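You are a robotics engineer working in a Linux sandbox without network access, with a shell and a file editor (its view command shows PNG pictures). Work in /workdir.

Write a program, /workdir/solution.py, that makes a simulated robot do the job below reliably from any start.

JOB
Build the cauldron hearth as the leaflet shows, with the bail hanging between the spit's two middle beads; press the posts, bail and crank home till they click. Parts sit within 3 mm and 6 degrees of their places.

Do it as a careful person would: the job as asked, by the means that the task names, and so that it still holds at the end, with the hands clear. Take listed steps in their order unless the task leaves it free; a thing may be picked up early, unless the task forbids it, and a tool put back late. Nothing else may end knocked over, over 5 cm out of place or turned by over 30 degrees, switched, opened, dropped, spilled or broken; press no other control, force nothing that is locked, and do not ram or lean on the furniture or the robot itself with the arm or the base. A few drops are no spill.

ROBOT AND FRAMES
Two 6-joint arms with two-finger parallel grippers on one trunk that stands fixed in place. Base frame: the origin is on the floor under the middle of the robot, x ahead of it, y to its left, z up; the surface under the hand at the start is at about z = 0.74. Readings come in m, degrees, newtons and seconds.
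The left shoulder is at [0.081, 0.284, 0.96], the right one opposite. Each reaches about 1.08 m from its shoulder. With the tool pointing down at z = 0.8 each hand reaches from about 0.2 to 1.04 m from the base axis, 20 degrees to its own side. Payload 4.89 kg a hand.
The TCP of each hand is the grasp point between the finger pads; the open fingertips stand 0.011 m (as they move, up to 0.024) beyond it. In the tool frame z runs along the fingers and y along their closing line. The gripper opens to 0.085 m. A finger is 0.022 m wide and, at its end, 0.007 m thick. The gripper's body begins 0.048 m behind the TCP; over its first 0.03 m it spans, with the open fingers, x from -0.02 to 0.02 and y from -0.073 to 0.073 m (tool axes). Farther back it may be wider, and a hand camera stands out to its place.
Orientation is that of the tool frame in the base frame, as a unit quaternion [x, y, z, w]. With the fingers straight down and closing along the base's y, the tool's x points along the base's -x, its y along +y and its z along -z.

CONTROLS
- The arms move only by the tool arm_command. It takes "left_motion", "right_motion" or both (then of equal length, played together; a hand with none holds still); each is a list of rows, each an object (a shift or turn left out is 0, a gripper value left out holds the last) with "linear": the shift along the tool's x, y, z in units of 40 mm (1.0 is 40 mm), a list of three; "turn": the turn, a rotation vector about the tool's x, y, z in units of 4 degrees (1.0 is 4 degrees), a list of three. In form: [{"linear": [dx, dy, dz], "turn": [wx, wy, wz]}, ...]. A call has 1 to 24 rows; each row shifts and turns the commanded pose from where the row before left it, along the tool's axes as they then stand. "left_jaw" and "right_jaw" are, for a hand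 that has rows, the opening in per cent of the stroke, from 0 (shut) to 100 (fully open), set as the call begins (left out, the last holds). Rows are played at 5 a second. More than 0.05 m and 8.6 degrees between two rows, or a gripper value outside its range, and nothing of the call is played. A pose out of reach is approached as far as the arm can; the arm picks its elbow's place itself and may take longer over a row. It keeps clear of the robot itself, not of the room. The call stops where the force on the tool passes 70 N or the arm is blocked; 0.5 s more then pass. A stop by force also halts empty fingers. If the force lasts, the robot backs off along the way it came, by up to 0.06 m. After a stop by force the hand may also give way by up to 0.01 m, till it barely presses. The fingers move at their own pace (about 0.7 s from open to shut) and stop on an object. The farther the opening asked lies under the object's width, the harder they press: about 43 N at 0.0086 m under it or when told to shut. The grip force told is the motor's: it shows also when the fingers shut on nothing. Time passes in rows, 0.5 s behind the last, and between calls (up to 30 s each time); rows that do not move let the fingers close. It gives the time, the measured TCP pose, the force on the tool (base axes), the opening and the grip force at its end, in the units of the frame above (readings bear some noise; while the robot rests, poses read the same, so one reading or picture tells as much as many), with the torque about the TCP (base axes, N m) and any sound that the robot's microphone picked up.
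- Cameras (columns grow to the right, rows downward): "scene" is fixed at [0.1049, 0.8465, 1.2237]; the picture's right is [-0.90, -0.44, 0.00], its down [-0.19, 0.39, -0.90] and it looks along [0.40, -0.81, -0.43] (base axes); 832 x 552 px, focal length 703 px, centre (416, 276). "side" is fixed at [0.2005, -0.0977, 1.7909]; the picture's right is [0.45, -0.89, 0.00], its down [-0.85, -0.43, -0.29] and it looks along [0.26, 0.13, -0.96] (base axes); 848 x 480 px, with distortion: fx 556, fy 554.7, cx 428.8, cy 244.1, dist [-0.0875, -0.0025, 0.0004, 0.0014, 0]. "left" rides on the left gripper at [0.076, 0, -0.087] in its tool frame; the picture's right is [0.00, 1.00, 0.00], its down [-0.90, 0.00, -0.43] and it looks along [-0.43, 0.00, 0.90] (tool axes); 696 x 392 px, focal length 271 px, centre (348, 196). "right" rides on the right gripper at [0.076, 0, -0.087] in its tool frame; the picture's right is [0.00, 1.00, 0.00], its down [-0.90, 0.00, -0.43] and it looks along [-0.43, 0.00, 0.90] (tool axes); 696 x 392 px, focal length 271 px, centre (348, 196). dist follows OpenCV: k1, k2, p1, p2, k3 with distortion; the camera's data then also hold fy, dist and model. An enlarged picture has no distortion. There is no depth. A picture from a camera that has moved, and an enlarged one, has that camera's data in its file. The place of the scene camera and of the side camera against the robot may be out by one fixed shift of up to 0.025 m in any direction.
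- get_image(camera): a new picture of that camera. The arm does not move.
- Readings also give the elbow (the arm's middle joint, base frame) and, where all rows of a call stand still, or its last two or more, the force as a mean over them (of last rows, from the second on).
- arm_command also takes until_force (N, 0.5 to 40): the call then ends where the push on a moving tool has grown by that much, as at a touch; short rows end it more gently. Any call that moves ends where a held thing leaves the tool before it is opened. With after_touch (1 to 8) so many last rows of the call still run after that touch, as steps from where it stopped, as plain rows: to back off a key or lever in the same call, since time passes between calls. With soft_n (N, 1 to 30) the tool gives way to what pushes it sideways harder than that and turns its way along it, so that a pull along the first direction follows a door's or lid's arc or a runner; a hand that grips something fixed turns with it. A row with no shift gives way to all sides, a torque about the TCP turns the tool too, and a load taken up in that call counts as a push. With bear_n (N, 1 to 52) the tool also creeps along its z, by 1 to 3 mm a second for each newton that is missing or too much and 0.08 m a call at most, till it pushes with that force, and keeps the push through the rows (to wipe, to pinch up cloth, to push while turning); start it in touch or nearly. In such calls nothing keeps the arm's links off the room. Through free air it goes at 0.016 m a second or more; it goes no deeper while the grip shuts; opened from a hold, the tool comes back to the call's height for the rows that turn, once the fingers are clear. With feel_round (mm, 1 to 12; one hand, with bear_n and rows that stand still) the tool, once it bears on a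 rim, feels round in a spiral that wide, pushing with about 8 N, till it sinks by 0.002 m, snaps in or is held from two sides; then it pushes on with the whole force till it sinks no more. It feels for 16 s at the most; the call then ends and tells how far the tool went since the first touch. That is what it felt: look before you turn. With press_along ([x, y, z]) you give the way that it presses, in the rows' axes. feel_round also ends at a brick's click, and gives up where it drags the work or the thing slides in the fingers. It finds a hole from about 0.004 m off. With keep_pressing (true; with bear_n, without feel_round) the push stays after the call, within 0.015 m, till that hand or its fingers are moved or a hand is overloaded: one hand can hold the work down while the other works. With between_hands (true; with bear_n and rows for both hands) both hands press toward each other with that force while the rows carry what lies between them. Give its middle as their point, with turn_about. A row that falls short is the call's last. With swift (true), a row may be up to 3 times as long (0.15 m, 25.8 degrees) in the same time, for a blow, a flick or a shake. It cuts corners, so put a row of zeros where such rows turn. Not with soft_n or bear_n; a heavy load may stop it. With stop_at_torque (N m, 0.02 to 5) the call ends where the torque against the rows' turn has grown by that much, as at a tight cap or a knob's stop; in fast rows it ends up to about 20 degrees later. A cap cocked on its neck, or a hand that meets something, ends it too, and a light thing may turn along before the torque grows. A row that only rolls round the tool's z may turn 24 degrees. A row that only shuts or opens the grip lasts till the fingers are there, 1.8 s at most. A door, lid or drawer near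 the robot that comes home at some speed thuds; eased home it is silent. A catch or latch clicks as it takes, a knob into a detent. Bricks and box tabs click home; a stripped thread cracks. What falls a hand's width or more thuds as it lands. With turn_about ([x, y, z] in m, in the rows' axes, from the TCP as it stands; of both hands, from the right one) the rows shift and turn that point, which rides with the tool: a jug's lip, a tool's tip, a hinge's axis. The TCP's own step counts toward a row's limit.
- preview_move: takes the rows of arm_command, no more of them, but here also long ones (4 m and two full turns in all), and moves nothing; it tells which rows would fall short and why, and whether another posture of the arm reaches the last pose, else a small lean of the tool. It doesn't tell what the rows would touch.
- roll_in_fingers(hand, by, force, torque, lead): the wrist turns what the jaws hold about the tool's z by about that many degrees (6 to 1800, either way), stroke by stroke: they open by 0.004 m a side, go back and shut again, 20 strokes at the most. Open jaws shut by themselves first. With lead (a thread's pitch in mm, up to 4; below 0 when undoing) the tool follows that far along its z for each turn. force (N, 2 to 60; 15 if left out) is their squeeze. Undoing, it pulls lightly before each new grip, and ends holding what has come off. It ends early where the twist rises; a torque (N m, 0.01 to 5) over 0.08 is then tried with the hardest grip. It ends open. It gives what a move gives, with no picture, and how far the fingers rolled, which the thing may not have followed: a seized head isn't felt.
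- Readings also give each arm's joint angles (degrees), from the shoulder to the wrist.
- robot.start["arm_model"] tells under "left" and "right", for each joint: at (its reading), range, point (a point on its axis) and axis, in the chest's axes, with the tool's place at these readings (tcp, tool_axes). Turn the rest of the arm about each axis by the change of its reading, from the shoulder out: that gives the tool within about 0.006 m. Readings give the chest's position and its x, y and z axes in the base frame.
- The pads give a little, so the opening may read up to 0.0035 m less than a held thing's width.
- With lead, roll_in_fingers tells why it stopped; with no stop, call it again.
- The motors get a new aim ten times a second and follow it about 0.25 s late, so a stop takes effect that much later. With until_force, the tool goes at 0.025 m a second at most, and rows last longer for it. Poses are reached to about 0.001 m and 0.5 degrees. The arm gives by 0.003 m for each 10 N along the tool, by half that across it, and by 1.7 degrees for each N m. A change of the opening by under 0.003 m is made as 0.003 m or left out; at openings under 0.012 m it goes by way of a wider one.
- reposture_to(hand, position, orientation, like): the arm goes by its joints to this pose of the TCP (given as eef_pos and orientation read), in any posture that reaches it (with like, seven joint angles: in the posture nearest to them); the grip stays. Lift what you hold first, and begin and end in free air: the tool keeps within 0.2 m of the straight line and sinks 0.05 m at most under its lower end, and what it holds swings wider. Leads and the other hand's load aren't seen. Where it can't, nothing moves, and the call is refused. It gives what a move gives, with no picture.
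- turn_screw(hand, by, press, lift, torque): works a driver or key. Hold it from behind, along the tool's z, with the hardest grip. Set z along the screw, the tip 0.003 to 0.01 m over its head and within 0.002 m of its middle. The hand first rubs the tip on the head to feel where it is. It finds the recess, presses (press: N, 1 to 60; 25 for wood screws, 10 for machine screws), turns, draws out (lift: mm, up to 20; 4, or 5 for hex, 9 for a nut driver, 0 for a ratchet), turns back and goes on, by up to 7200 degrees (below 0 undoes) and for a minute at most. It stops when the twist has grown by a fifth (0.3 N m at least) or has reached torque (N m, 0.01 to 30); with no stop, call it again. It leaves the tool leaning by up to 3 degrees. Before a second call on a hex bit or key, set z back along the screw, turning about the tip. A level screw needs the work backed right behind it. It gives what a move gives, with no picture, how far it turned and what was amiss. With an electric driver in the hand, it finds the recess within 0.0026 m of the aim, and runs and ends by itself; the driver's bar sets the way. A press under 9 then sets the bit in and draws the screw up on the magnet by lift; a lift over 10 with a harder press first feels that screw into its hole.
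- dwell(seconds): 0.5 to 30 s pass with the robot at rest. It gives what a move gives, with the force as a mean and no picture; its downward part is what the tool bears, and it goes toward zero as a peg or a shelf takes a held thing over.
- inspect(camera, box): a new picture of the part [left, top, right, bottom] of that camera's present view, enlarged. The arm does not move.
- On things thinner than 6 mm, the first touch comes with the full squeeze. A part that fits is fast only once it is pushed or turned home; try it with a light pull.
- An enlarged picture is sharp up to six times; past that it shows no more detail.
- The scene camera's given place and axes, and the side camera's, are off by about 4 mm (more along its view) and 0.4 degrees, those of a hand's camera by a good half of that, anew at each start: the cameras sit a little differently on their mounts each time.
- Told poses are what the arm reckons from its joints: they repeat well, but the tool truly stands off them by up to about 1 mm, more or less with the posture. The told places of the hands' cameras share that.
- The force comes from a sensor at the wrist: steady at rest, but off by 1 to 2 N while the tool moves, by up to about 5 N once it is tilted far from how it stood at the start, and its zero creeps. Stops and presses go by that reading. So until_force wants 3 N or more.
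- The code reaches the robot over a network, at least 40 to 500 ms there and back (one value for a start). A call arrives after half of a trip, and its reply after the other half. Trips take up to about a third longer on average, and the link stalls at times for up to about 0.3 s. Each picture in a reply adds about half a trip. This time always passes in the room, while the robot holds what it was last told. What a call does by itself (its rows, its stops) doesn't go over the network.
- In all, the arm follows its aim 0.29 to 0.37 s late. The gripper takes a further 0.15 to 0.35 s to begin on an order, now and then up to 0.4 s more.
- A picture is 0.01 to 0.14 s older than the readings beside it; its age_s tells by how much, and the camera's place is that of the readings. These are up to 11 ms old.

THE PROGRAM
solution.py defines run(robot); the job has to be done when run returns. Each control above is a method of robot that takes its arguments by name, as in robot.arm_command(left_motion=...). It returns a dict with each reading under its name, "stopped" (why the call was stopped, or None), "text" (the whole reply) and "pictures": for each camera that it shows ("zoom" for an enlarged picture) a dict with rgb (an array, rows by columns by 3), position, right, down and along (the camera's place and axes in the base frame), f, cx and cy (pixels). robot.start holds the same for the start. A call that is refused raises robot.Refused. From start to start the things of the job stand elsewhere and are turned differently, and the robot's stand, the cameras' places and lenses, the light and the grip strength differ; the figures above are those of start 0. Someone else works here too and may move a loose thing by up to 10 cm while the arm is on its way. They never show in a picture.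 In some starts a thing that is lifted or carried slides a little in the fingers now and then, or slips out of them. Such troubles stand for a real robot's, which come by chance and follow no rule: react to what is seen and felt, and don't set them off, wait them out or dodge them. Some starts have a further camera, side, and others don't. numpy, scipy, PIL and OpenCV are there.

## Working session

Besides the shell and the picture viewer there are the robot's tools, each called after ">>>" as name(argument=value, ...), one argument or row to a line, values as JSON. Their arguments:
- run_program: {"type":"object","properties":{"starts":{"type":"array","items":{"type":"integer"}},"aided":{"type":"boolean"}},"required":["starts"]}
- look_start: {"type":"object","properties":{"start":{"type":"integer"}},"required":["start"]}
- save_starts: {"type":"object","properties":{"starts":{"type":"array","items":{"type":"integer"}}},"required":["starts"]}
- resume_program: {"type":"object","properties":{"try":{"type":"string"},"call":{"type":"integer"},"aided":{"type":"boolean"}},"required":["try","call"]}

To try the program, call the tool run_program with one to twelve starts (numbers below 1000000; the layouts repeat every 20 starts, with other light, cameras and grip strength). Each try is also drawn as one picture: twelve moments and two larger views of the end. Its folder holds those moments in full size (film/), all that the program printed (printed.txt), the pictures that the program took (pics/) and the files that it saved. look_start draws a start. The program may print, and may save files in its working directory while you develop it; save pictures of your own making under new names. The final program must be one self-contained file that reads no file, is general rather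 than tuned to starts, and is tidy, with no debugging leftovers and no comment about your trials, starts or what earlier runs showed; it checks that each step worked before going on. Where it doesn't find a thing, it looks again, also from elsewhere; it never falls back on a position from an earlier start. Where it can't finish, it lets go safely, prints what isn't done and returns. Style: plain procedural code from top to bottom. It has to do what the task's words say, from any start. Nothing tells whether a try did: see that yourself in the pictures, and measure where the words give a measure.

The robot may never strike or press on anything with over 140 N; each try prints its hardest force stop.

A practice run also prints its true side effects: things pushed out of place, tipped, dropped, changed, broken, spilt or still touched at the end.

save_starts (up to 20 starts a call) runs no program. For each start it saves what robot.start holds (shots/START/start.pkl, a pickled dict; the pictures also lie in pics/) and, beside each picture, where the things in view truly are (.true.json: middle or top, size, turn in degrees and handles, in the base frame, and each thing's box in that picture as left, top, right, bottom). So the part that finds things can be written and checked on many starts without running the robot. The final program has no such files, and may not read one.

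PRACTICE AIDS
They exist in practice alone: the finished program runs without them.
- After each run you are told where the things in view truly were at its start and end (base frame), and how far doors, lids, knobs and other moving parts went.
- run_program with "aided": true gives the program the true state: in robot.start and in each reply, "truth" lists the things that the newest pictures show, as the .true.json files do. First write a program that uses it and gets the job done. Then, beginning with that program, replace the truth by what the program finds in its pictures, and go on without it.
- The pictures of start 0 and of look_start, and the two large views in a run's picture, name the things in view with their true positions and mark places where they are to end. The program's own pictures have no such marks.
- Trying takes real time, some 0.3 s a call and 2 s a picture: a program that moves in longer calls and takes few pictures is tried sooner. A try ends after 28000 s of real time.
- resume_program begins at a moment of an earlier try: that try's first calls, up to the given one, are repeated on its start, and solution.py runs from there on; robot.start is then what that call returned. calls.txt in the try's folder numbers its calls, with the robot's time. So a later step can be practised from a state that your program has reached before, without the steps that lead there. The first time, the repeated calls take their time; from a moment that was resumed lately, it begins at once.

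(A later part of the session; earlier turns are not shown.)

```bash
cd /workdir/dev; cat src/10_geom.py src/20_shapes.py src/30_parts.py
```

```text
import cv2
import numpy as np
from scipy.spatial import cKDTree
from scipy.spatial.transform import Rotation

MM = 0.001
X, Y, Z = np.eye(3)


# ---------------------------------------------------------------- poses (4 x 4 matrices)

def shift(*v):
    T = np.eye(4)
    T[:3, 3] = np.ravel(v)
    return T


def turn(axis, degrees):
    T = np.eye(4)
    T[:3, :3] = Rotation.from_rotvec(unit(axis) * np.radians(degrees)).as_matrix()
    return T


def unit(v):
    v = np.asarray(v, float)
    return v / np.maximum(np.linalg.norm(v, axis=-1, keepdims=True), 1e-12)


def length(v):
    return float(np.linalg.norm(v))


def inv(T):
    return np.linalg.inv(T)


def apply(T, points):
    return np.asarray(points, float) @ T[:3, :3].T + T[:3, 3]


def frame(origin, z, x):
    """The pose at origin with this z axis and its x axis as near to x as can be."""
    z = unit(z)
    y = unit(np.cross(z, x))
    T = shift(origin)
    T[:3, :3] = np.column_stack([np.cross(y, z), y, z])
    return T


def nudged(T, twist):
    """T shifted by twist[:3] and turned about its own origin by twist[3:], both in base axes."""
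    out = shift(T[:3, 3] + twist[:3])
    out[:3, :3] = Rotation.from_rotvec(twist[3:]).as_matrix() @ T[:3, :3]
    return out


def twist_between(A, B):
    return np.r_[B[:3, 3] - A[:3, 3], Rotation.from_matrix(B[:3, :3] @ A[:3, :3].T).as_rotvec()]


def angle(a, b):
    return float(np.degrees(np.arccos(np.clip(unit(a) @ unit(b), -1, 1))))


def heading(v):
    return float(np.degrees(np.arctan2(v[1], v[0])))


def bearing(degrees):
    return np.array([np.cos(np.radians(degrees)), np.sin(np.radians(degrees)), 0.0])


# ---------------------------------------------------------------- triangle meshes (sizes in mm)

def solid(points, faces):
    points, faces = np.asarray(points, float) * MM, np.asarray(faces)
    if np.linalg.det(points[faces]).sum() < 0:
        faces = faces[:, ::-1]
    return points, faces


def band(rings, sides):
    """The faces that join so many rings of so many points each."""
    i, j = np.meshgrid(np.arange(rings - 1) * sides, np.arange(sides))
    a, b = (i + j).ravel(), (i + (j + 1) % sides).ravel()
    return np.r_[np.c_[a, b, b + sides], np.c_[a, b + sides, a + sides]]


def lathe(profile, sides=32):
    """A solid turned about z from (radius, height) pairs: a ring if they make a loop, else closed at both ends."""
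    if profile[0] != profile[-1]:
        profile = [(0.01, profile[0][1])] + list(profile) + [(0.01, profile[-1][1])]
    a = np.arange(sides) * 2 * np.pi / sides
    points = np.concatenate([np.c_[r * np.cos(a), r * np.sin(a), np.full(sides, z)] for r, z in profile])
    return solid(points, band(len(profile), sides))


def plate(outline, low, high):
    """An anticlockwise outline in x and y, drawn out along z."""
    outline, n = np.array(outline, float), len(outline)
    left, cap = list(range(n)), []
    while len(left) > 2:
        ear = left[:3]
        a, b, c = outline[ear]
        others = outline[left[3:]]
        covered = (side_of(a, b, others) > 0) & (side_of(b, c, others) > 0) & (side_of(c, a, others) >= 0)
        if side_of(a, b, c) > 0 and not covered.any():
            cap.append(ear)
            left.pop(1)
        left = left[1:] + left[:1]
    points = np.r_[np.c_[outline, np.full(n, low)], np.c_[outline, np.full(n, high)]]
    return solid(points, np.r_[band(2, n), np.array(cap)[:, ::-1], np.array(cap) + n])


def side_of(a, b, p):
    return (b[..., 0] - a[..., 0]) * (p[..., 1] - a[..., 1]) - (b[..., 1] - a[..., 1]) * (p[..., 0] - a[..., 0])


def mirrored(half):
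    return list(half) + [(-x, y) for x, y in half[::-1] if x > 0]


def block(x, y, z):
    return plate([(x[0], y[0]), (x[1], y[0]), (x[1], y[1]), (x[0], y[1])], *z)


def placed(piece, T):
    return apply(T, piece[0]), piece[1]


def at(x, y, z=0.0):
    return shift(x * MM, y * MM, z * MM)


def rod(a, b, radius):
    along = np.subtract(b, a)
    piece = lathe([(radius, 0), (radius, length(along))], 16)
    return placed(piece, frame(np.multiply(a, MM), along, [0.1, 1, 0]))


def ring(radius, z, x=0.0, y=0.0):
    return [(x + radius * np.cos(a), y + radius * np.sin(a), z) for a in np.arange(32) * np.pi / 16]


def oblong(x, y, half_x, half_y, z=0.0):
    return [(x + i * half_x, y + j * half_y, z) for i, j in ((-1, -1), (1, -1), (1, 1), (-1, 1))]


def shape(pieces, drawn=(), crease=50, rough=(0, 0)):
    """Joins pieces into one mesh with its edges. drawn: closed lines that show on its faces.

    rough: by how much the real surface strays from it, and from what radius on.
    """
    starts = np.cumsum([0] + [len(points) for points, _ in pieces])
    points = np.concatenate([points for points, _ in pieces])
    faces = np.concatenate([faces + start for (_, faces), start in zip(pieces, starts)])
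    corners = points[faces]
    normals = unit(np.cross(corners[:, 1] - corners[:, 0], corners[:, 2] - corners[:, 0]))
    sides = np.sort(faces[:, [0, 1, 1, 2, 2, 0]].reshape(-1, 2), axis=1)
    order = np.lexsort(sides.T)
    twin = (sides[order[:-1]] == sides[order[1:]]).all(1)
    first, second = order[:-1][twin], order[1:][twin]
    bend = (normals[first // 3] * normals[second // 3]).sum(1)
    first, second, bend = first[bend < 0.99999], second[bend < 0.99999], bend[bend < 0.99999]
    lines = [np.stack([loop, np.roll(loop, 1, axis=0)], 1) * MM for loop in map(np.array, drawn)]
    return dict(points=points, faces=faces, normals=normals, edges=points[sides[first]],
                beside=np.c_[first // 3, second // 3], sharp=bend < np.cos(np.radians(crease)),
                lines=np.concatenate(lines + [np.zeros((0, 2, 3))]), rough=np.multiply(rough, MM))


def cloud(pieces, gap=2.5):
    """Points about gap mm apart on the faces and edges of these pieces."""
    form, chance, gap = shape(pieces), np.random.default_rng(0), gap * MM
    corners = form['points'][form['faces']]
    areas = np.linalg.norm(np.cross(corners[:, 1] - corners[:, 0], corners[:, 2] - corners[:, 0]), axis=1) / 2
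    picked = chance.choice(len(areas), int(6 * areas.sum() / gap ** 2), p=areas / areas.sum())
    points = [np.linspace(a, b, int(length(b - a) / gap) + 2) for a, b in form['edges'][form['sharp']]]
    points.append((corners[picked] * chance.dirichlet(np.ones(3), len(picked))[..., None]).sum(1))
    points = np.concatenate(points)
    return points[np.unique(np.round(points / gap), axis=0, return_index=True)[1]]


# ---------------------------------------------------------------- the kit (sizes in mm)

ON_EDGE = turn(X, 90)
PEGS = dict(stone=[36 * bearing(72 * k)[:2] for k in range(5)], broom=[(46, 76)], pumpkin=[(-46, 76), (-46, -76)])


def kind(pieces, colour=None, core=(0,), drawn=(), crease=50, symmetry=0, rests=(Z,), gap=2.5, rough=(0, 0), holder=(), twins=()):
    """A kind of thing. core: the pieces that have its colour. symmetry: how many turns about z look alike, 0 if all.

    rests: for each way that it can lie, which of its directions is up. twins: turns that leave it looking nearly the same.
    holder: what it stands in, the first way up, till it is taken out and becomes the kind under 'bare'.
    """
    inner = []
    for k in core:
        points = cloud([pieces[k]], gap)
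        for corners, _ in holder:
            points = points[((points < corners.min(0) - MM) | (points > corners.max(0) + MM)).any(1)]
        for point in points[np.random.default_rng(1).choice(len(points), 48 // len(core))]:
            inner.append(points[np.linalg.norm(points - point, axis=1) < 8 * MM].mean(0))
    points = cloud(pieces, gap)
    middle = (points.min(0) + points.max(0)) / 2
    entry = dict(form=shape(pieces + list(holder), drawn, crease, rough), colour=colour, core=np.array(inner), cloud=points,
                 middle=middle, centre=points.mean(0), radius=np.linalg.norm(points - middle, axis=1).max(),
                 symmetry=symmetry, rests=rests, twins=twins, lift=0.0)
    if holder:
        stand = cloud(holder)
        entry.update(rests=rests[:1], holder=stand, lift=(points @ rests[0]).min() - (stand @ rests[0]).min(),
                     bare=kind(pieces, colour, core, drawn, crease, symmetry, rests[1:], gap, rough, (), twins))
    return entry


def cut_out(half, thickness):
    return placed(plate(mirrored(half), -thickness / 2, thickness / 2), ON_EDGE)


def gear(inner, outer, colour, lean):
    rim = lathe([(inner + 1, 0), (outer, 0), (outer, 2.4), (inner, 2.4), (inner, 0), (inner + 1, 0)])
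    hub = lathe([(3, 0), (5.4, 0), (5.4, 9.6), (5, 10), (2.4, 10), (1.9, 9.5), (1.9, 0.5), (2.4, 0), (3, 0)], 24)
    teeth = [(outer + 1) * bearing(a) for a in range(0, 360, 8)]
    entry = kind([rim, hub], colour, (0, 0, 1), crease=35, rough=(1, outer - 0.5),
                 rests=(Z, turn(Y, lean)[:3, :3] @ -Z))
    entry['cloud'] = np.r_[entry['cloud'], np.multiply(teeth, MM), (teeth + 2.4 * Z) * MM]
    return entry


def catalogue():
    peg = lathe([(2.95, 0), (2.95, 6.4), (2.35, 7)], 12)
    bead = [(5.8 * np.cos(a), 5.5 * np.sin(a)) for a in np.radians(np.arange(-67.5, 90, 22.5))]
    dome = [(14 * np.cos(a), 26.2 + 14 * np.sin(a)) for a in np.radians(np.arange(0, 90, 15))]
    bubble = lathe([(3.2 * np.cos(a), 3.2 * np.sin(a)) for a in np.radians(np.arange(0, 90, 22.5))], 16)
    lug = lathe([(4.4, 27.5), (4.4, 38), (2.2, 38), (2.2, 29)], 16)
    return {
        'mat': kind([block((-259, 259), (-359, 359), (-6, 0))], 'mat', symmetry=2, gap=40),
        'leaflet': kind([placed(block((0, 3), (-210, 210), (8, 305)), turn(Y, 30)), block((0, 197), (-210, 210), (0, 2)),
                         placed(plate([(8, 2), (190, 2), (125, 200)], -150, 150), ON_EDGE)], 'white', symmetry=1, gap=10),
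        'base': kind([block((-66, 66), (-100, 100), (-16, 0))] + [placed(peg, at(*p)) for p in sum(PEGS.values(), [])],
                     'slate', symmetry=1, gap=3.5,
                     drawn=[ring(18.4, 0), oblong(0, 72, 12.15, 3.15), oblong(0, -72, 12.15, 3.15),
                            oblong(48, -72, 3.15, 9.15)]),
        'light': kind([lathe([(16.8, 0), (18, 1.2), (18, 13.8), (16.8, 15)]),
                       lathe([(2.4, 15), (4, 19), (3.6, 24), (0.2, 33)], 12)], 'ember', crease=35,
                      rests=(Z, X, X - Z)),
        'stone': kind([lathe([(9.7, 0), (10.7, 4.3), (10.6, 10), (8.7, 13.3), (5, 15)], 24)], 'grey', crease=60, rough=(0.7, 4.5),
                      rests=(Z, X, -Z)),
        'pumpkin': kind([lathe([(10, 0), (12.5, 3.7), (13.8, 9.4), (12.5, 15.4), (8.5, 19.3), (3, 20)], 24),
                         lathe([(2.2, 19), (2.2, 25)], 10)], 'orange', crease=60, rough=(0.5, 4.5),
                        rests=(Z, X, 0.7 * X - Z)),
        'broom': kind([lathe([(10.7, 0), (9.8, 13.8), (6.8, 27.2), (4.5, 33.4)], 24),
                       lathe([(2.33, 33.4), (2.33, 92)], 12)], 'straw', crease=60, rests=(Z, X + 0.09 * Z)),
        'headstone': kind([cut_out([(9, -9.5), (9, 0), (14, 0)] + dome + [(0, 40.2)], 6)], 'white', symmetry=2,
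                          rests=(Z, Y), holder=[block((-15.3, 15.3), (-9.3, 9.3), (-9.5, 0))]),
        'post': kind([cut_out([(11, -9.5), (12, -8.5), (12, 0), (18, 0), (18, 5), (8, 22), (7, 120), (12, 144), (7.5, 144),
                               (1.85, 134), (1.85, 131.3), (0.8, 130)], 6)], 'brown', symmetry=2, rests=(Z, Y),
                     holder=[block((-24.3, 24.3), (-9.3, 9.3), (-9.5, 14.5))]),
        'cauldron': kind([lathe([(12, 5), (20.5, 8.7), (27.4, 18.2), (28.95, 26.2), (27, 34.8), (23.4, 42.5), (25.4, 44.5),
                                 (25.4, 46.3), (25.1, 47), (21, 47), (20, 45.9), (20, 11.5)])]
                         + [placed(lug, at(x, 0)) for x in (-32.1, 32.1)]
                         + [placed(lathe([(2, 0), (3, 8)], 10), turn(Z, a) @ at(15.7, 0)) for a in (45, 135, 225, 315)],
                         'black', (0, 0, 1, 2), crease=40, symmetry=2, twins=[turn(Z, a) for a in (9, -9, 18, -18)]),
        'plug': kind([lathe([(18, 0), (19.4, 1.5), (19.4, 29.6), (18, 31.1), (7.05, 31.2), (7.05, 42), (5, 48.2)])]
                     + [placed(bubble, turn(Z, a) @ at(13.25, 0, 31)) for a in range(0, 360, 60)],
                     'green', crease=35, symmetry=6, rests=(Z, X, X - 0.77 * Z), twins=[turn(Z, a) for a in (15, 30, 45)]),
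        'bail': kind([rod((x, 0, 25.5), (0, 0, 62.3), 1.4) for x in (-32, 32)]
                     + [rod((x, 0, 0), (x, 0, 25.5), 1.4) for x in (-32, 32)], 'wire', (0, 1), symmetry=2, rests=(Z, Y),
                     holder=[block((x - 7, x + 7), (-7, 7), (0, 14)) for x in (-32, 32)], gap=1.5),
        'spit': kind([placed(lathe(bead, 20), at(0, 0, z)) for z in (-63.3, -7.4, 7.4, 63.3)]
                     + [lathe([(1.65, -84), (1.65, 108)], 16)], 'red', (0, 1, 2, 3), rests=(X, X), twins=[turn(X, 180)],
                     holder=[block((-15.5, 4), (-10, 10), (z - 4, z + 4)) for z in (-35, 35)]),
        'big gear': gear(13.1, 17.5, 'brass', 30),
        'little gear': gear(8.7, 11.5, 'steel', 47),
        'crank': kind([lathe([(7, 0), (7, 13), (6, 14)]), block((5, 22.7), (-3.25, 3.25), (0.5, 5)),
                       placed(lathe([(3.2, 0.3), (3.2, 18.3), (2.5, 19)], 20), at(20.8, 0))], 'red', (0, 0, 1, 2),
                      crease=35, symmetry=1, gap=1.5,
                      rests=(Y - 0.186 * X, -Y - 0.186 * X, Z, 0.2 * X - Z)),
    }


KINDS = catalogue()
```

```bash
cd /workdir/dev; cat src/40_fit.py src/45_find.py
```

```text
# ---------------------------------------------------------------- fitting shapes to pictures

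def as_view(picture, camera):
    told = shift(picture['position'])
    axes = np.column_stack([picture['right'], picture['down'], picture['along']])
    told[:3, :3] = Rotation.from_matrix(axes).as_matrix()
    lab = cv2.cvtColor(picture['rgb'].astype(np.float32) / 255, cv2.COLOR_RGB2Lab)
    return dict(pose=told @ camera['correction'], told=told, camera=camera, f=picture['f'], rgb=picture['rgb'],
                centre=np.array([picture['cx'], picture['cy']]) - 0.5,
                lab=cv2.GaussianBlur(lab, (0, 0), 0.8) * np.float32([1, 1.5, 1.5]), screens=[])


def project(view, points):
    """Pixels and depths of points of the base frame."""
    c = apply(inv(view['pose']), points)
    return c[..., :2] / np.maximum(c[..., 2:], 1e-3) * view['f'] + view['centre'], c[..., 2]


def rays(view, pixels):
    flat = (np.asarray(pixels, float) - view['centre']) / view['f']
    return np.concatenate([flat, np.ones_like(flat[..., :1])], -1) @ view['pose'][:3, :3].T


def on_level(view, pixels, z):
    d, eye = rays(view, pixels), view['pose'][:3, 3]
    return eye + d * (z - eye[2]) / d[..., 2:]


def in_picture(view, pixels, margin=3):
    size = np.array(view['rgb'].shape[1::-1])
    return ((pixels > margin) & (pixels < size - 1 - margin)).all(-1)


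def sample(image, pixels):
    pixels = pixels.astype(np.float32)
    return cv2.remap(image, pixels[..., 0], pixels[..., 1], cv2.INTER_LINEAR, borderMode=cv2.BORDER_REPLICATE)


def facing(form, T, view):
    eye = apply(inv(T), view['pose'][:3, 3])
    return ((eye - form['points'][form['faces'][:, 0]]) * form['normals']).sum(1) > 0


def hidden(view, points, solids):
    """Which points lie behind one of the solids, given as (shape, pose)."""
    pixels, depth = project(view, points)
    out = np.zeros(len(points), bool)
    for form, T in solids:
        uv, z = project(view, apply(T, form['points']))
        faces = form['faces'][facing(form, T, view) & (z[form['faces']] > 0.01).all(1)]
        corners = uv[faces]
        low, high = corners.min(1), corners.max(1)
        i, j = np.nonzero((pixels[:, :1] >= low[:, 0]) & (pixels[:, :1] <= high[:, 0])
                          & (pixels[:, 1:] >= low[:, 1]) & (pixels[:, 1:] <= high[:, 1]))
        a, b, c = corners[j].transpose(1, 0, 2)
        shares = np.c_[side_of(b, c, pixels[i]), side_of(c, a, pixels[i]), side_of(a, b, pixels[i])]
        shares /= np.minimum(shares.sum(1, keepdims=True), -1e-12)
        nearness = (shares / z[faces[j]]).sum(1)
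        out[i[(shares > 0).all(1) & (nearness * (depth[i] - 0.4 * MM) > 1)]] = True
    return out


def outline(view, form, T, others=(), count=260):
    """Points on the visible edges of a shape: its frame's coordinates and each edge's normal in the picture."""
    front = facing(form, T, view)[form['beside']]
    shown = (front[:, 0] != front[:, 1]) | (form['sharp'] & front.any(1))
    edges = np.r_[form['edges'][shown], form['lines']]
    ends, depth = project(view, apply(T, edges))
    step = ends[:, 1] - ends[:, 0]
    span = np.linalg.norm(step, axis=1) * (depth > 0.02).all(1)
    total = np.cumsum(span)
    marks = np.arange(0.5, min(total[-1] / 2.5, 20 * count)) * max(2.5, total[-1] / (20 * count))
    k = np.minimum(np.searchsorted(total, marks), len(span) - 1)
    points = edges[k, 1] + (edges[k, 0] - edges[k, 1]) * ((total[k] - marks) / np.maximum(span[k], 1e-9))[:, None]
    keep = np.flatnonzero(in_picture(view, project(view, apply(T, points))[0]))
    keep = keep[::len(keep) // (2 * count) + 1]
    keep = keep[~hidden(view, apply(T, points[keep]), [(form, T)] + list(others) + view['screens'])]
    return points[keep], unit(step[k[keep]] @ [[0, 1], [-1, 0]])


def edge_strength(view, pixels, normals, reach):
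    """How sharply the colour changes along each normal, out to reach pixels on both sides."""
    gap = max(0.7, reach / 30)
    offsets = np.arange(-np.ceil(reach / gap) - 2, np.ceil(reach / gap) + 3) * gap
    lines = pixels[:, None] + normals[:, None] * offsets[:, None]
    along = (normals @ [[0, 1], [-1, 0]])[:, None]
    colour = sum(sample(view['lab'], lines + along * s) for s in (-3, -1.5, 0, 1.5, 3)) / 5
    sideways = (sample(view['lab'], lines + along * 1.5) - sample(view['lab'], lines - along * 1.5)) / 3
    across = np.linalg.norm(colour[:, 2:] - colour[:, :-2], axis=2) / (2 * gap)
    strength = across - 0.5 * np.linalg.norm(sideways[:, 1:-1], axis=2)
    return offsets[1:-1], np.maximum(strength, 0) * in_picture(view, lines[:, 1:-1], 1), across


def edges_near(view, pixels, normals, reach):
    """The four clearest edges along each normal: their offsets in pixels and their clearness from 0 to 1."""
    offsets, strength, across = edge_strength(view, pixels, normals, reach)
    before, here, after = across[:, :-2], across[:, 1:-1], across[:, 2:]
    peaks = np.where((here > before) & (here >= after), strength[:, 1:-1], 0)
    exact = offsets[1:-1] + (offsets[1] - offsets[0]) * (after - before) / np.maximum(
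        2 * (2 * here - before - after), 1e-6)
    best = np.argsort(-peaks, axis=1)[:, :4]
    peaks = np.take_along_axis(peaks, best, 1)
    return np.take_along_axis(exact, best, 1) * (peaks > 0), peaks ** 2 / (peaks ** 2 + 1.2 ** 2)


def body(form, T, slack_mm, slack_degrees, axes=None, only_in=None):
    """A shape to be fitted, with how far it may be off along and about the axes of a pose, or else the base frame's."""
    axes = shift(T[:3, 3]) if axes is None else axes
    slack = np.r_[np.ones(3) * slack_mm * MM, np.radians(np.ones(3) * slack_degrees)]
    carry = np.eye(6)
    carry[:3, 3:] = np.cross(np.eye(3), axes[:3, 3] - T[:3, 3]).T
    carry = np.kron(np.eye(2), axes[:3, :3].T) @ carry / slack[:, None]
    return dict(form=form, pose=T, guess=T, trust=carry.T @ carry, only_in=only_in)


def matches(view, item, others, reach):
    """Edges near a body's outline (offsets in m), and how a shift or turn of the body changes the offsets."""
    local, normals = outline(view, item['form'], item['pose'], others)
    if len(local) < 8:
        return None
    points = apply(item['pose'], local)
    pixels, depth = project(view, points)
    pixel, (rough, beyond) = np.median(depth) / view['f'], item['form']['rough']
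    offsets, clearness = edges_near(view, pixels, normals, max(3.0, reach / pixel, 2.5 * rough / pixel))
    push = np.c_[normals, -(normals * (pixels - view['centre'])).sum(1) / view['f']] @ view['pose'][:3, :3].T
    return dict(points=points, push=push, offsets=offsets * (depth / view['f'])[:, None], clearness=clearness,
                blur=np.maximum(pixel, rough * (np.hypot(local[:, :1], local[:, 1:2]) > beyond)))


def lever(match, origin):
    return np.c_[match['push'], np.cross(match['points'] - origin, match['push'])]


def fit(views, bodies, reach=3 * MM, cameras=()):
    """Moves the bodies till their outlines lie on the pictures' edges, and scores each by the share that does.

    cameras: (views, slack in mm, slack in degrees) for views whose common camera may be off too.
    """
    cameras = [(group, body(None, np.eye(4), mm, degrees)) for group, mm, degrees in cameras]
    unknowns = list(bodies) + [error for _, error in cameras]
    size = 6 * len(unknowns)
    reaches = [reach * 0.6 ** k for k in range(12) if reach * 0.6 ** k > 0.5 * MM] + [0.5 * MM, 0.4 * MM]
    for reach in reaches:
        found = []
        for view in views:
            present = [b for b in bodies if b['only_in'] is None or b['only_in'] is view]
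            for item in present:
                n = [b is item for b in bodies].index(True)
                match = matches(view, item, [(b['form'], b['pose']) for b in present if b is not item], reach)
                if match is None:
                    continue
                J = np.zeros((len(match['points']), size))
                J[:, 6 * n:6 * n + 6] = lever(match, item['pose'][:3, 3])
                for k, (group, _) in enumerate(cameras, len(bodies)):
                    if any(view is member for member in group):
                        J[:, 6 * k:6 * k + 6] = -lever(match, view['pose'][:3, 3]) @ np.kron(
                            np.eye(2), view['pose'][:3, :3])
                found.append((item, match, J))
        step = np.zeros(size)
        for width in reach * np.array([0.6, 0.5, 0.4, 0.35]):
            H, g = np.zeros((size, size)), np.zeros(size)
            for n, item in enumerate(unknowns):
                H[6 * n:6 * n + 6, 6 * n:6 * n + 6] = item['trust']
                g[6 * n:6 * n + 6] = item['trust'] @ twist_between(item['pose'], item['guess'])
            for _, match, J in found:
                spread = np.maximum(width, 0.7 * match['blur'])
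                odds = match['clearness'] * np.exp(-0.5 * ((match['offsets'] - (J @ step)[:, None]) / spread) ** 2)
                odds *= min(1.0, 60 / len(J)) / (odds.sum(1, keepdims=True) + 0.15) / spread ** 2
                H += J.T @ (J * odds.sum(1)[:, None])
                g += J.T @ (odds * match['offsets']).sum(1)
            step = np.linalg.solve(H, g)
        for n, item in enumerate(unknowns):
            item['pose'] = nudged(item['pose'], step[6 * n:6 * n + 6])
            item['doubt'] = np.sqrt(np.diag(np.linalg.inv(H))[6 * n:6 * n + 6])
        for k, (group, _) in enumerate(cameras, len(bodies)):
            for view in group:
                view['pose'] = view['pose'] @ nudged(np.eye(4), step[6 * k:6 * k + 6])
    for item in bodies:
        hits = [(m['clearness'] * (abs(m['offsets'] - (J @ step)[:, None]) < np.maximum(0.3 * MM, m['blur']))).max(1)
                for owner, m, J in found if owner is item]
        item['scores'] = [float(h.mean()) for h in hits]
        item['score'] = float(np.concatenate(hits).mean()) if hits else 0.0



# ---------------------------------------------------------------- finding things

# Against the mat: log(red / green), log(blue / green) and log(brightness), as (middle, spread).
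COLOURS = dict(mat=((0, 0, -0.1), (0.025, 0.025, 0.4)), table=((0.23, -0.23, 0), (0.04, 0.05, 0.4)),
               white=((0.07, -0.02, 0.1), (0.025, 0.06, 0.6)), grey=((0.062, 0.015, 0), (0.025, 0.03, 0.45)),
               slate=((0.035, 0.04, -0.5), (0.03, 0.03, 0.3)), black=((0.06, 0.05, -1.5), (0.06, 0.06, 0.6)),
               ember=((0.8, -0.36, -0.4), (0.12, 0.2, 0.5)), orange=((0.66, -0.8, -0.35), (0.09, 0.18, 0.5)),
               straw=((0.24, -0.63, -0.45), (0.08, 0.16, 0.4)), brown=((0.3, -0.22, -1.1), (0.09, 0.1, 0.35)),
               green=((-0.49, -0.9, 0), (0.15, 0.35, 0.5)), red=((0.9, -0.06, -0.8), (0.25, 0.12, 0.45)),
               brass=((0.19, -0.44, -0.3), (0.07, 0.11, 0.6)), wire=((0.04, -0.03, -0.6), (0.15, 0.15, 0.25)),
               steel=((0.07, 0.01, 0.1), (0.032, 0.045, 1.0)))
WORKSPACE = np.array([[0.15, -0.65], [1.05, 0.65]])
ROOM = {}
THINGS = []


def tint(view):
    level = np.log(cv2.GaussianBlur(view['rgb'].astype(np.float32), (0, 0), 1.0) + 4)
    return np.dstack([level[..., 0] - level[..., 1], level[..., 2] - level[..., 1], level[..., 1]])


def colour_cast(views):
    """The mat's hue as a camera shows it: the one that is common together with the table's."""
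    hues = np.concatenate([tint(view)[::4, ::4, :2].reshape(-1, 2) for view in views])
    counts = cv2.GaussianBlur(np.histogram2d(*hues.T, bins=200, range=[(-1, 1)] * 2)[0], (0, 0), 1.5)
    both = counts * np.roll(counts, np.round(np.multiply(COLOURS['table'][0][:2], -100)).astype(int), (0, 1))
    return (np.array(np.unravel_index(both.argmax(), both.shape)) - 99.5) / 100


def likeness(view, colour):
    """How much each pixel has this colour, from 0 to 1, and whether nothing is in front of it."""
    values = tint(view) - np.float32([*view['camera']['cast'], 0])
    values[view['rgb'].min(2) > 235, :2] = COLOURS['steel'][0][:2]
    plain = np.minimum(*[np.linalg.norm(values[..., :2] - COLOURS[c][0][:2], axis=2) for c in ('mat', 'table')]) < 0.04
    if colour == 'wire':
        values[..., 2] -= cv2.morphologyEx(values[..., 2], cv2.MORPH_CLOSE, np.ones((int(view['f'] / 40),) * 2))
    else:
        values[..., 2] -= np.median(values[..., 2][plain] if plain.any() else values[..., 2])
    middle, spread = np.float32(COLOURS[colour])
    clear = np.pad(np.ones(np.subtract(plain.shape, 2), np.float32), 1)
    for form, T in view['screens']:
        pixels, depth = project(view, apply(T, form['points']))
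        for face in form['faces'][(depth[form['faces']] > 0.01).all(1)]:
            cv2.fillConvexPoly(clear, np.round(pixels[face]).astype(np.int32), 0)
    return np.dstack([np.exp(-0.5 * (((values - middle) / spread) ** 2).sum(2)) * clear, clear])


def ground(points):
    """The height of the table, the mat or the base under each point."""
    height = np.full(np.shape(points)[:-1], ROOM['table'])
    for name in ('mat', 'base'):
        if name in ROOM:
            local, half = apply(inv(ROOM[name]['pose']), points), KINDS[name]['form']['points'].max(0)
            height[(abs(local[..., :2]) < half[:2]).all(-1)] = ROOM[name]['pose'][2, 3]
    return height


def resting(entry, up):
    """The pose of a kind that lies with this direction up, over the origin of a floor."""
    T = inv(frame([0, 0, 0], up, X if abs(unit(up)[0]) < 0.9 else Z))
    return shift(*-apply(T, entry['centre'])[:2], entry['lift'] - apply(T, entry['cloud'])[:, 2].min()) @ T


def laid(entry, T):
    """T as a thing would lie there: on its nearest side, and tipped if it reaches over an edge."""
    ups = list(unit(entry['rests']))
    if entry['symmetry'] not in (1, 2):
        ups = [turn(Z, heading(T[2, :3]))[:3, :3] @ up for up in ups]
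    elif entry['symmetry'] == 2:
        ups += [up * [-1, -1, 1] for up in ups]
    centre = apply(T, entry['centre'])

    def set_down(pose, tip):
        pose = shift(centre) @ tip @ shift(-apply(pose, entry['centre'])) @ pose
        points = apply(pose, entry['cloud'])
        return shift(0, 0, entry['lift'] + (ground(points) - points[:, 2]).max()) @ pose

    def height(pose):
        return apply(pose, entry['centre'])[2]

    now = T[:3, :3] @ min(ups, key=lambda up: angle(up, T[2, :3]))
    T = set_down(T, turn(np.cross(now, Z), angle(now, Z)))
    tips = [turn(bearing(heading(ROOM['mat']['pose'][:3, 0]) + a), 3) for a in range(0, 360, 45)]
    for _ in range(0 if 'holder' in entry else 13):
        tipped = min((set_down(T, tip) for tip in tips), key=height)
        if height(tipped) > height(T) - 0.03 * MM:
            break
        T = tipped
    return T


def ways_round(entry, up, step):
    """The turns about the vertical that look different for a kind that lies with this direction up."""
    full = 360 if angle(up, Z) % 180 > 1 else 360 / entry['symmetry'] if entry['symmetry'] else 1
    return [turn(Z, degrees) for degrees in np.arange(0, full, step)]


def plan_grid(low, high, cell):
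    return np.stack(np.meshgrid(*[np.arange(a, b, cell) for a, b in zip(low, high)], [0.0], indexing='ij'), -1)[:, :, 0]


def agreement(views, images, points):
    """From 0 to 1, how well all the views that see each point show the images' colour there."""
    seen = np.array([sample(image, project(view, points)[0]) for view, image in zip(views, images)])
    logs = np.log(seen[..., 0] + 0.1) * seen[..., 1]
    return np.exp((logs.sum(0) + 0.1 * np.log(0.1)) / (seen[..., 1].sum(0) + 0.1)) - 0.1


def patch(views, colour, z):
    """The points of the largest patch of this colour at this height."""
    grid = plan_grid(*WORKSPACE, 3 * MM) + z * Z
    lit = (agreement(views, [likeness(view, colour) for view in views], grid) > 0.3).astype(np.uint8)
    lit = cv2.morphologyEx(cv2.morphologyEx(lit, cv2.MORPH_CLOSE, np.ones((3, 3))), cv2.MORPH_OPEN, np.ones((5, 5)))
    labels = cv2.connectedComponents(lit)[1]
    return grid[labels == np.bincount(labels[labels > 0], minlength=1).argmax()]


def squared_up(points):
    """The pose in the middle of the tightest rectangle round level points, its x axis away from the robot."""
    middle, _, degrees = cv2.minAreaRect(np.float32(points[:, :2]))
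    return shift(*middle, points[0, 2]) @ turn(Z, (degrees + 45) % 90 - 45)


def colour_peaks(entry, rests, views, count):
    """The likeliest poses of this kind, by where its colour shows in the pictures."""
    cell = 2.5 * MM
    grid = plan_grid(*WORKSPACE, cell)
    grid[..., 2] = ground(grid)
    images = [likeness(view, entry['colour']) for view in views]
    layers = {}

    def values(points, cells):
        steps = np.round(points / [cell, cell, 2 * cell]).astype(int)
        for k in set(steps[:, 2]) - set(layers):
            layers[k] = np.pad(agreement(views, images, grid + 2 * cell * k * Z), 60)
        return np.array([layers[k][cells[0] + i + 60, cells[1] + j + 60] for i, j, k in steps])

    support = sum(agreement(views, [likeness(view, colour) for view in views], grid) for colour in ('mat', 'table', 'slate'))
    support = cv2.morphologyEx(np.uint8(support > 0.3), cv2.MORPH_CLOSE, np.ones((29, 29)))
    peaks = []
    for up in rests:
        rest = resting(entry, up)
        core, points = apply(rest, entry['core']), apply(rest, entry['cloud'])
        span = np.linalg.norm(points[:, :2], axis=1).max()
        ways = np.array([bearing(a) for a in range(0, 360, 15)])
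        halo = points[(points @ ways.T).argmax(0)] + 3 * cell * ways
        halo[:, 2] = np.median(core[:, 2])
        lit = values(core[::6] * Z, np.indices(support.shape)).max(0) > 0.15
        cells = np.nonzero(cv2.dilate(np.uint8(lit), np.ones((int(min(span, 0.02) * 2 / cell) | 1,) * 2)) & support)
        turns = ways_round(entry, up, min(20, np.degrees(1.5 * cell / span)))
        scores = np.array([values(apply(T, core), cells).mean(0) - np.sort(values(apply(T, halo), cells), 0)[-4:].mean(0)
                           for T in turns])
        best, places = scores.max(0), grid[cells]
        for _ in range(count if len(best) else 0):
            k = best.argmax()
            if best[k] > 0.11:
                peaks.append((best[k], shift(places[k]) @ turns[scores[:, k].argmax()] @ rest))
            best[np.linalg.norm(places - places[k], axis=1) < 0.02] = 0
    return sorted(peaks, key=lambda peak: -peak[0])


def middle_of(thing):
    return apply(thing['pose'], thing['kind']['middle'])


def cloud_of(*things):
    return np.concatenate([apply(thing['pose'], thing['kind']['cloud']) for thing in things])


def beside(things, *excepted):
    return [thing for thing in things if not any(thing is t for t in excepted)]


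def family(thing):
    """A thing with all that is fitted to it."""
    return [thing] + [t for part in THINGS if part['on'] is thing for t in family(part)]


def move_thing(thing, T):
    change = T @ inv(thing['pose'])
    for member in family(thing):
        member['pose'] = change @ member['pose']


def solids_of(things):
    return [(thing['kind']['form'], thing['pose']) for thing in things]


def joined(things):
    """One shape for several things, in the frame of the first."""
    first = things[0]['kind']['form']
    pieces = [placed((form['points'], form['faces']), inv(things[0]['pose']) @ T) for form, T in solids_of(things)]
    return dict(shape(pieces, crease=40), lines=first['lines']) if len(things) > 1 else first


def best_views(point, views):
    """The pictures that show a point in most detail."""
    views = [view for view in views if in_picture(view, project(view, point)[0], 10)]
    return sorted(views, key=lambda view: project(view, point)[1] / view['f'])[:4]


def colour_share(entry, T, views):
    seen = [sample(likeness(view, entry['colour']), project(view, apply(T, entry['core']))[0][None])[..., 0].mean()
            for view in best_views(apply(T, entry['middle']), views)]
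    return np.mean(seen or [0.0])


def examine(entry, T, views, twins=True):
    """Fits a thing that rests near T to the pictures that show it best, and gives its score and its pose."""
    near = best_views(apply(T, entry['middle']), views) if entry['radius'] < 0.09 else views
    for reach, tilt, rise in ((10, 2, 1), (4, 4, 2), (1.5, 1, 1)):
        T = laid(entry, T)
        if reach < 2 and np.ptp(ground(apply(T, entry['cloud']))) == 0:
            tilt, rise = 0.2, 0.05
        item = body(entry['form'], T, [4, 4, rise], [tilt, tilt, 20], shift(apply(T, entry['middle'])))
        fit(near, [item], reach * MM)
        T = item['pose']
    toppled = angle(entry['rests'][0], T[2, :3]) > 40 and entry['symmetry'] != 1 and len(entry['rests']) > 1
    trials = [(item['score'] - 0.12 * toppled, T)]
    for twin in entry['twins'] if twins else ():
        score, U = examine(entry, T @ twin, views, False)
        trials.append((score - 0.015, U))
    return max(trials, key=lambda trial: trial[0])


def find(entry, count, views, known, toppled):
    """The poses of up to count things of this kind, other than the known things."""
    rests = entry['rests'] if toppled or entry['symmetry'] == 1 else entry['rests'][:1]
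    taken = cKDTree(cloud_of(*known))

    def vacant(T):
        return np.median(taken.query(apply(T, entry['core']))[0]) > 4 * MM

    peaks = [(score, T) for score, T in colour_peaks(entry, rests, views, 9) if vacant(T)]
    trials = [(min(1, score / 0.2),) + examine(entry, T, views) for score, T in peaks]
    poses = []
    for colour, edges, T in sorted(trials, key=lambda trial: -trial[0] * trial[1]):
        apart = all(length(apply(T, entry['centre']) - apply(U, entry['centre'])) > 0.018 for U in poses)
        if colour * edges > 0.4 and apart and vacant(T) and len(poses) < count:
            poses.append(T)
    return poses


def refit(thing, views):
    """Fits a loose thing anew, trying the other ways that it can lie too. False if it isn't there."""
    entry = thing['kind']
    trials = [examine(entry, thing['pose'], views, entry['symmetry'] > 0)]
    if trials[0][0] < 0.68 and 'holder' not in entry and colour_share(entry, trials[0][1], views) > 0.1:
        place = shift(apply(trials[0][1], entry['centre']))
        trials += [examine(entry, place @ spin @ resting(entry, up), views)
                   for up in entry['rests'] for spin in ways_round(entry, up, 30)]
    score, T = max(trials, key=lambda trial: trial[0])
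    there = score > 0.45 and colour_share(entry, T, views) > 0.15
    log('refit', thing['name'], round(score, 2), round(colour_share(entry, T, views), 2), 'moved', (apply(T, entry['centre']) - apply(thing['pose'], entry['centre'])) / MM, 'tilt', round(angle(T[:3, 2], Z), 1), len(trials))
    snap('refit_' + thing['name'], views if len(views) < 4 else [], [dict(form=entry['form'], pose=T)])
    if there:
        move_thing(thing, T)
    return there
```

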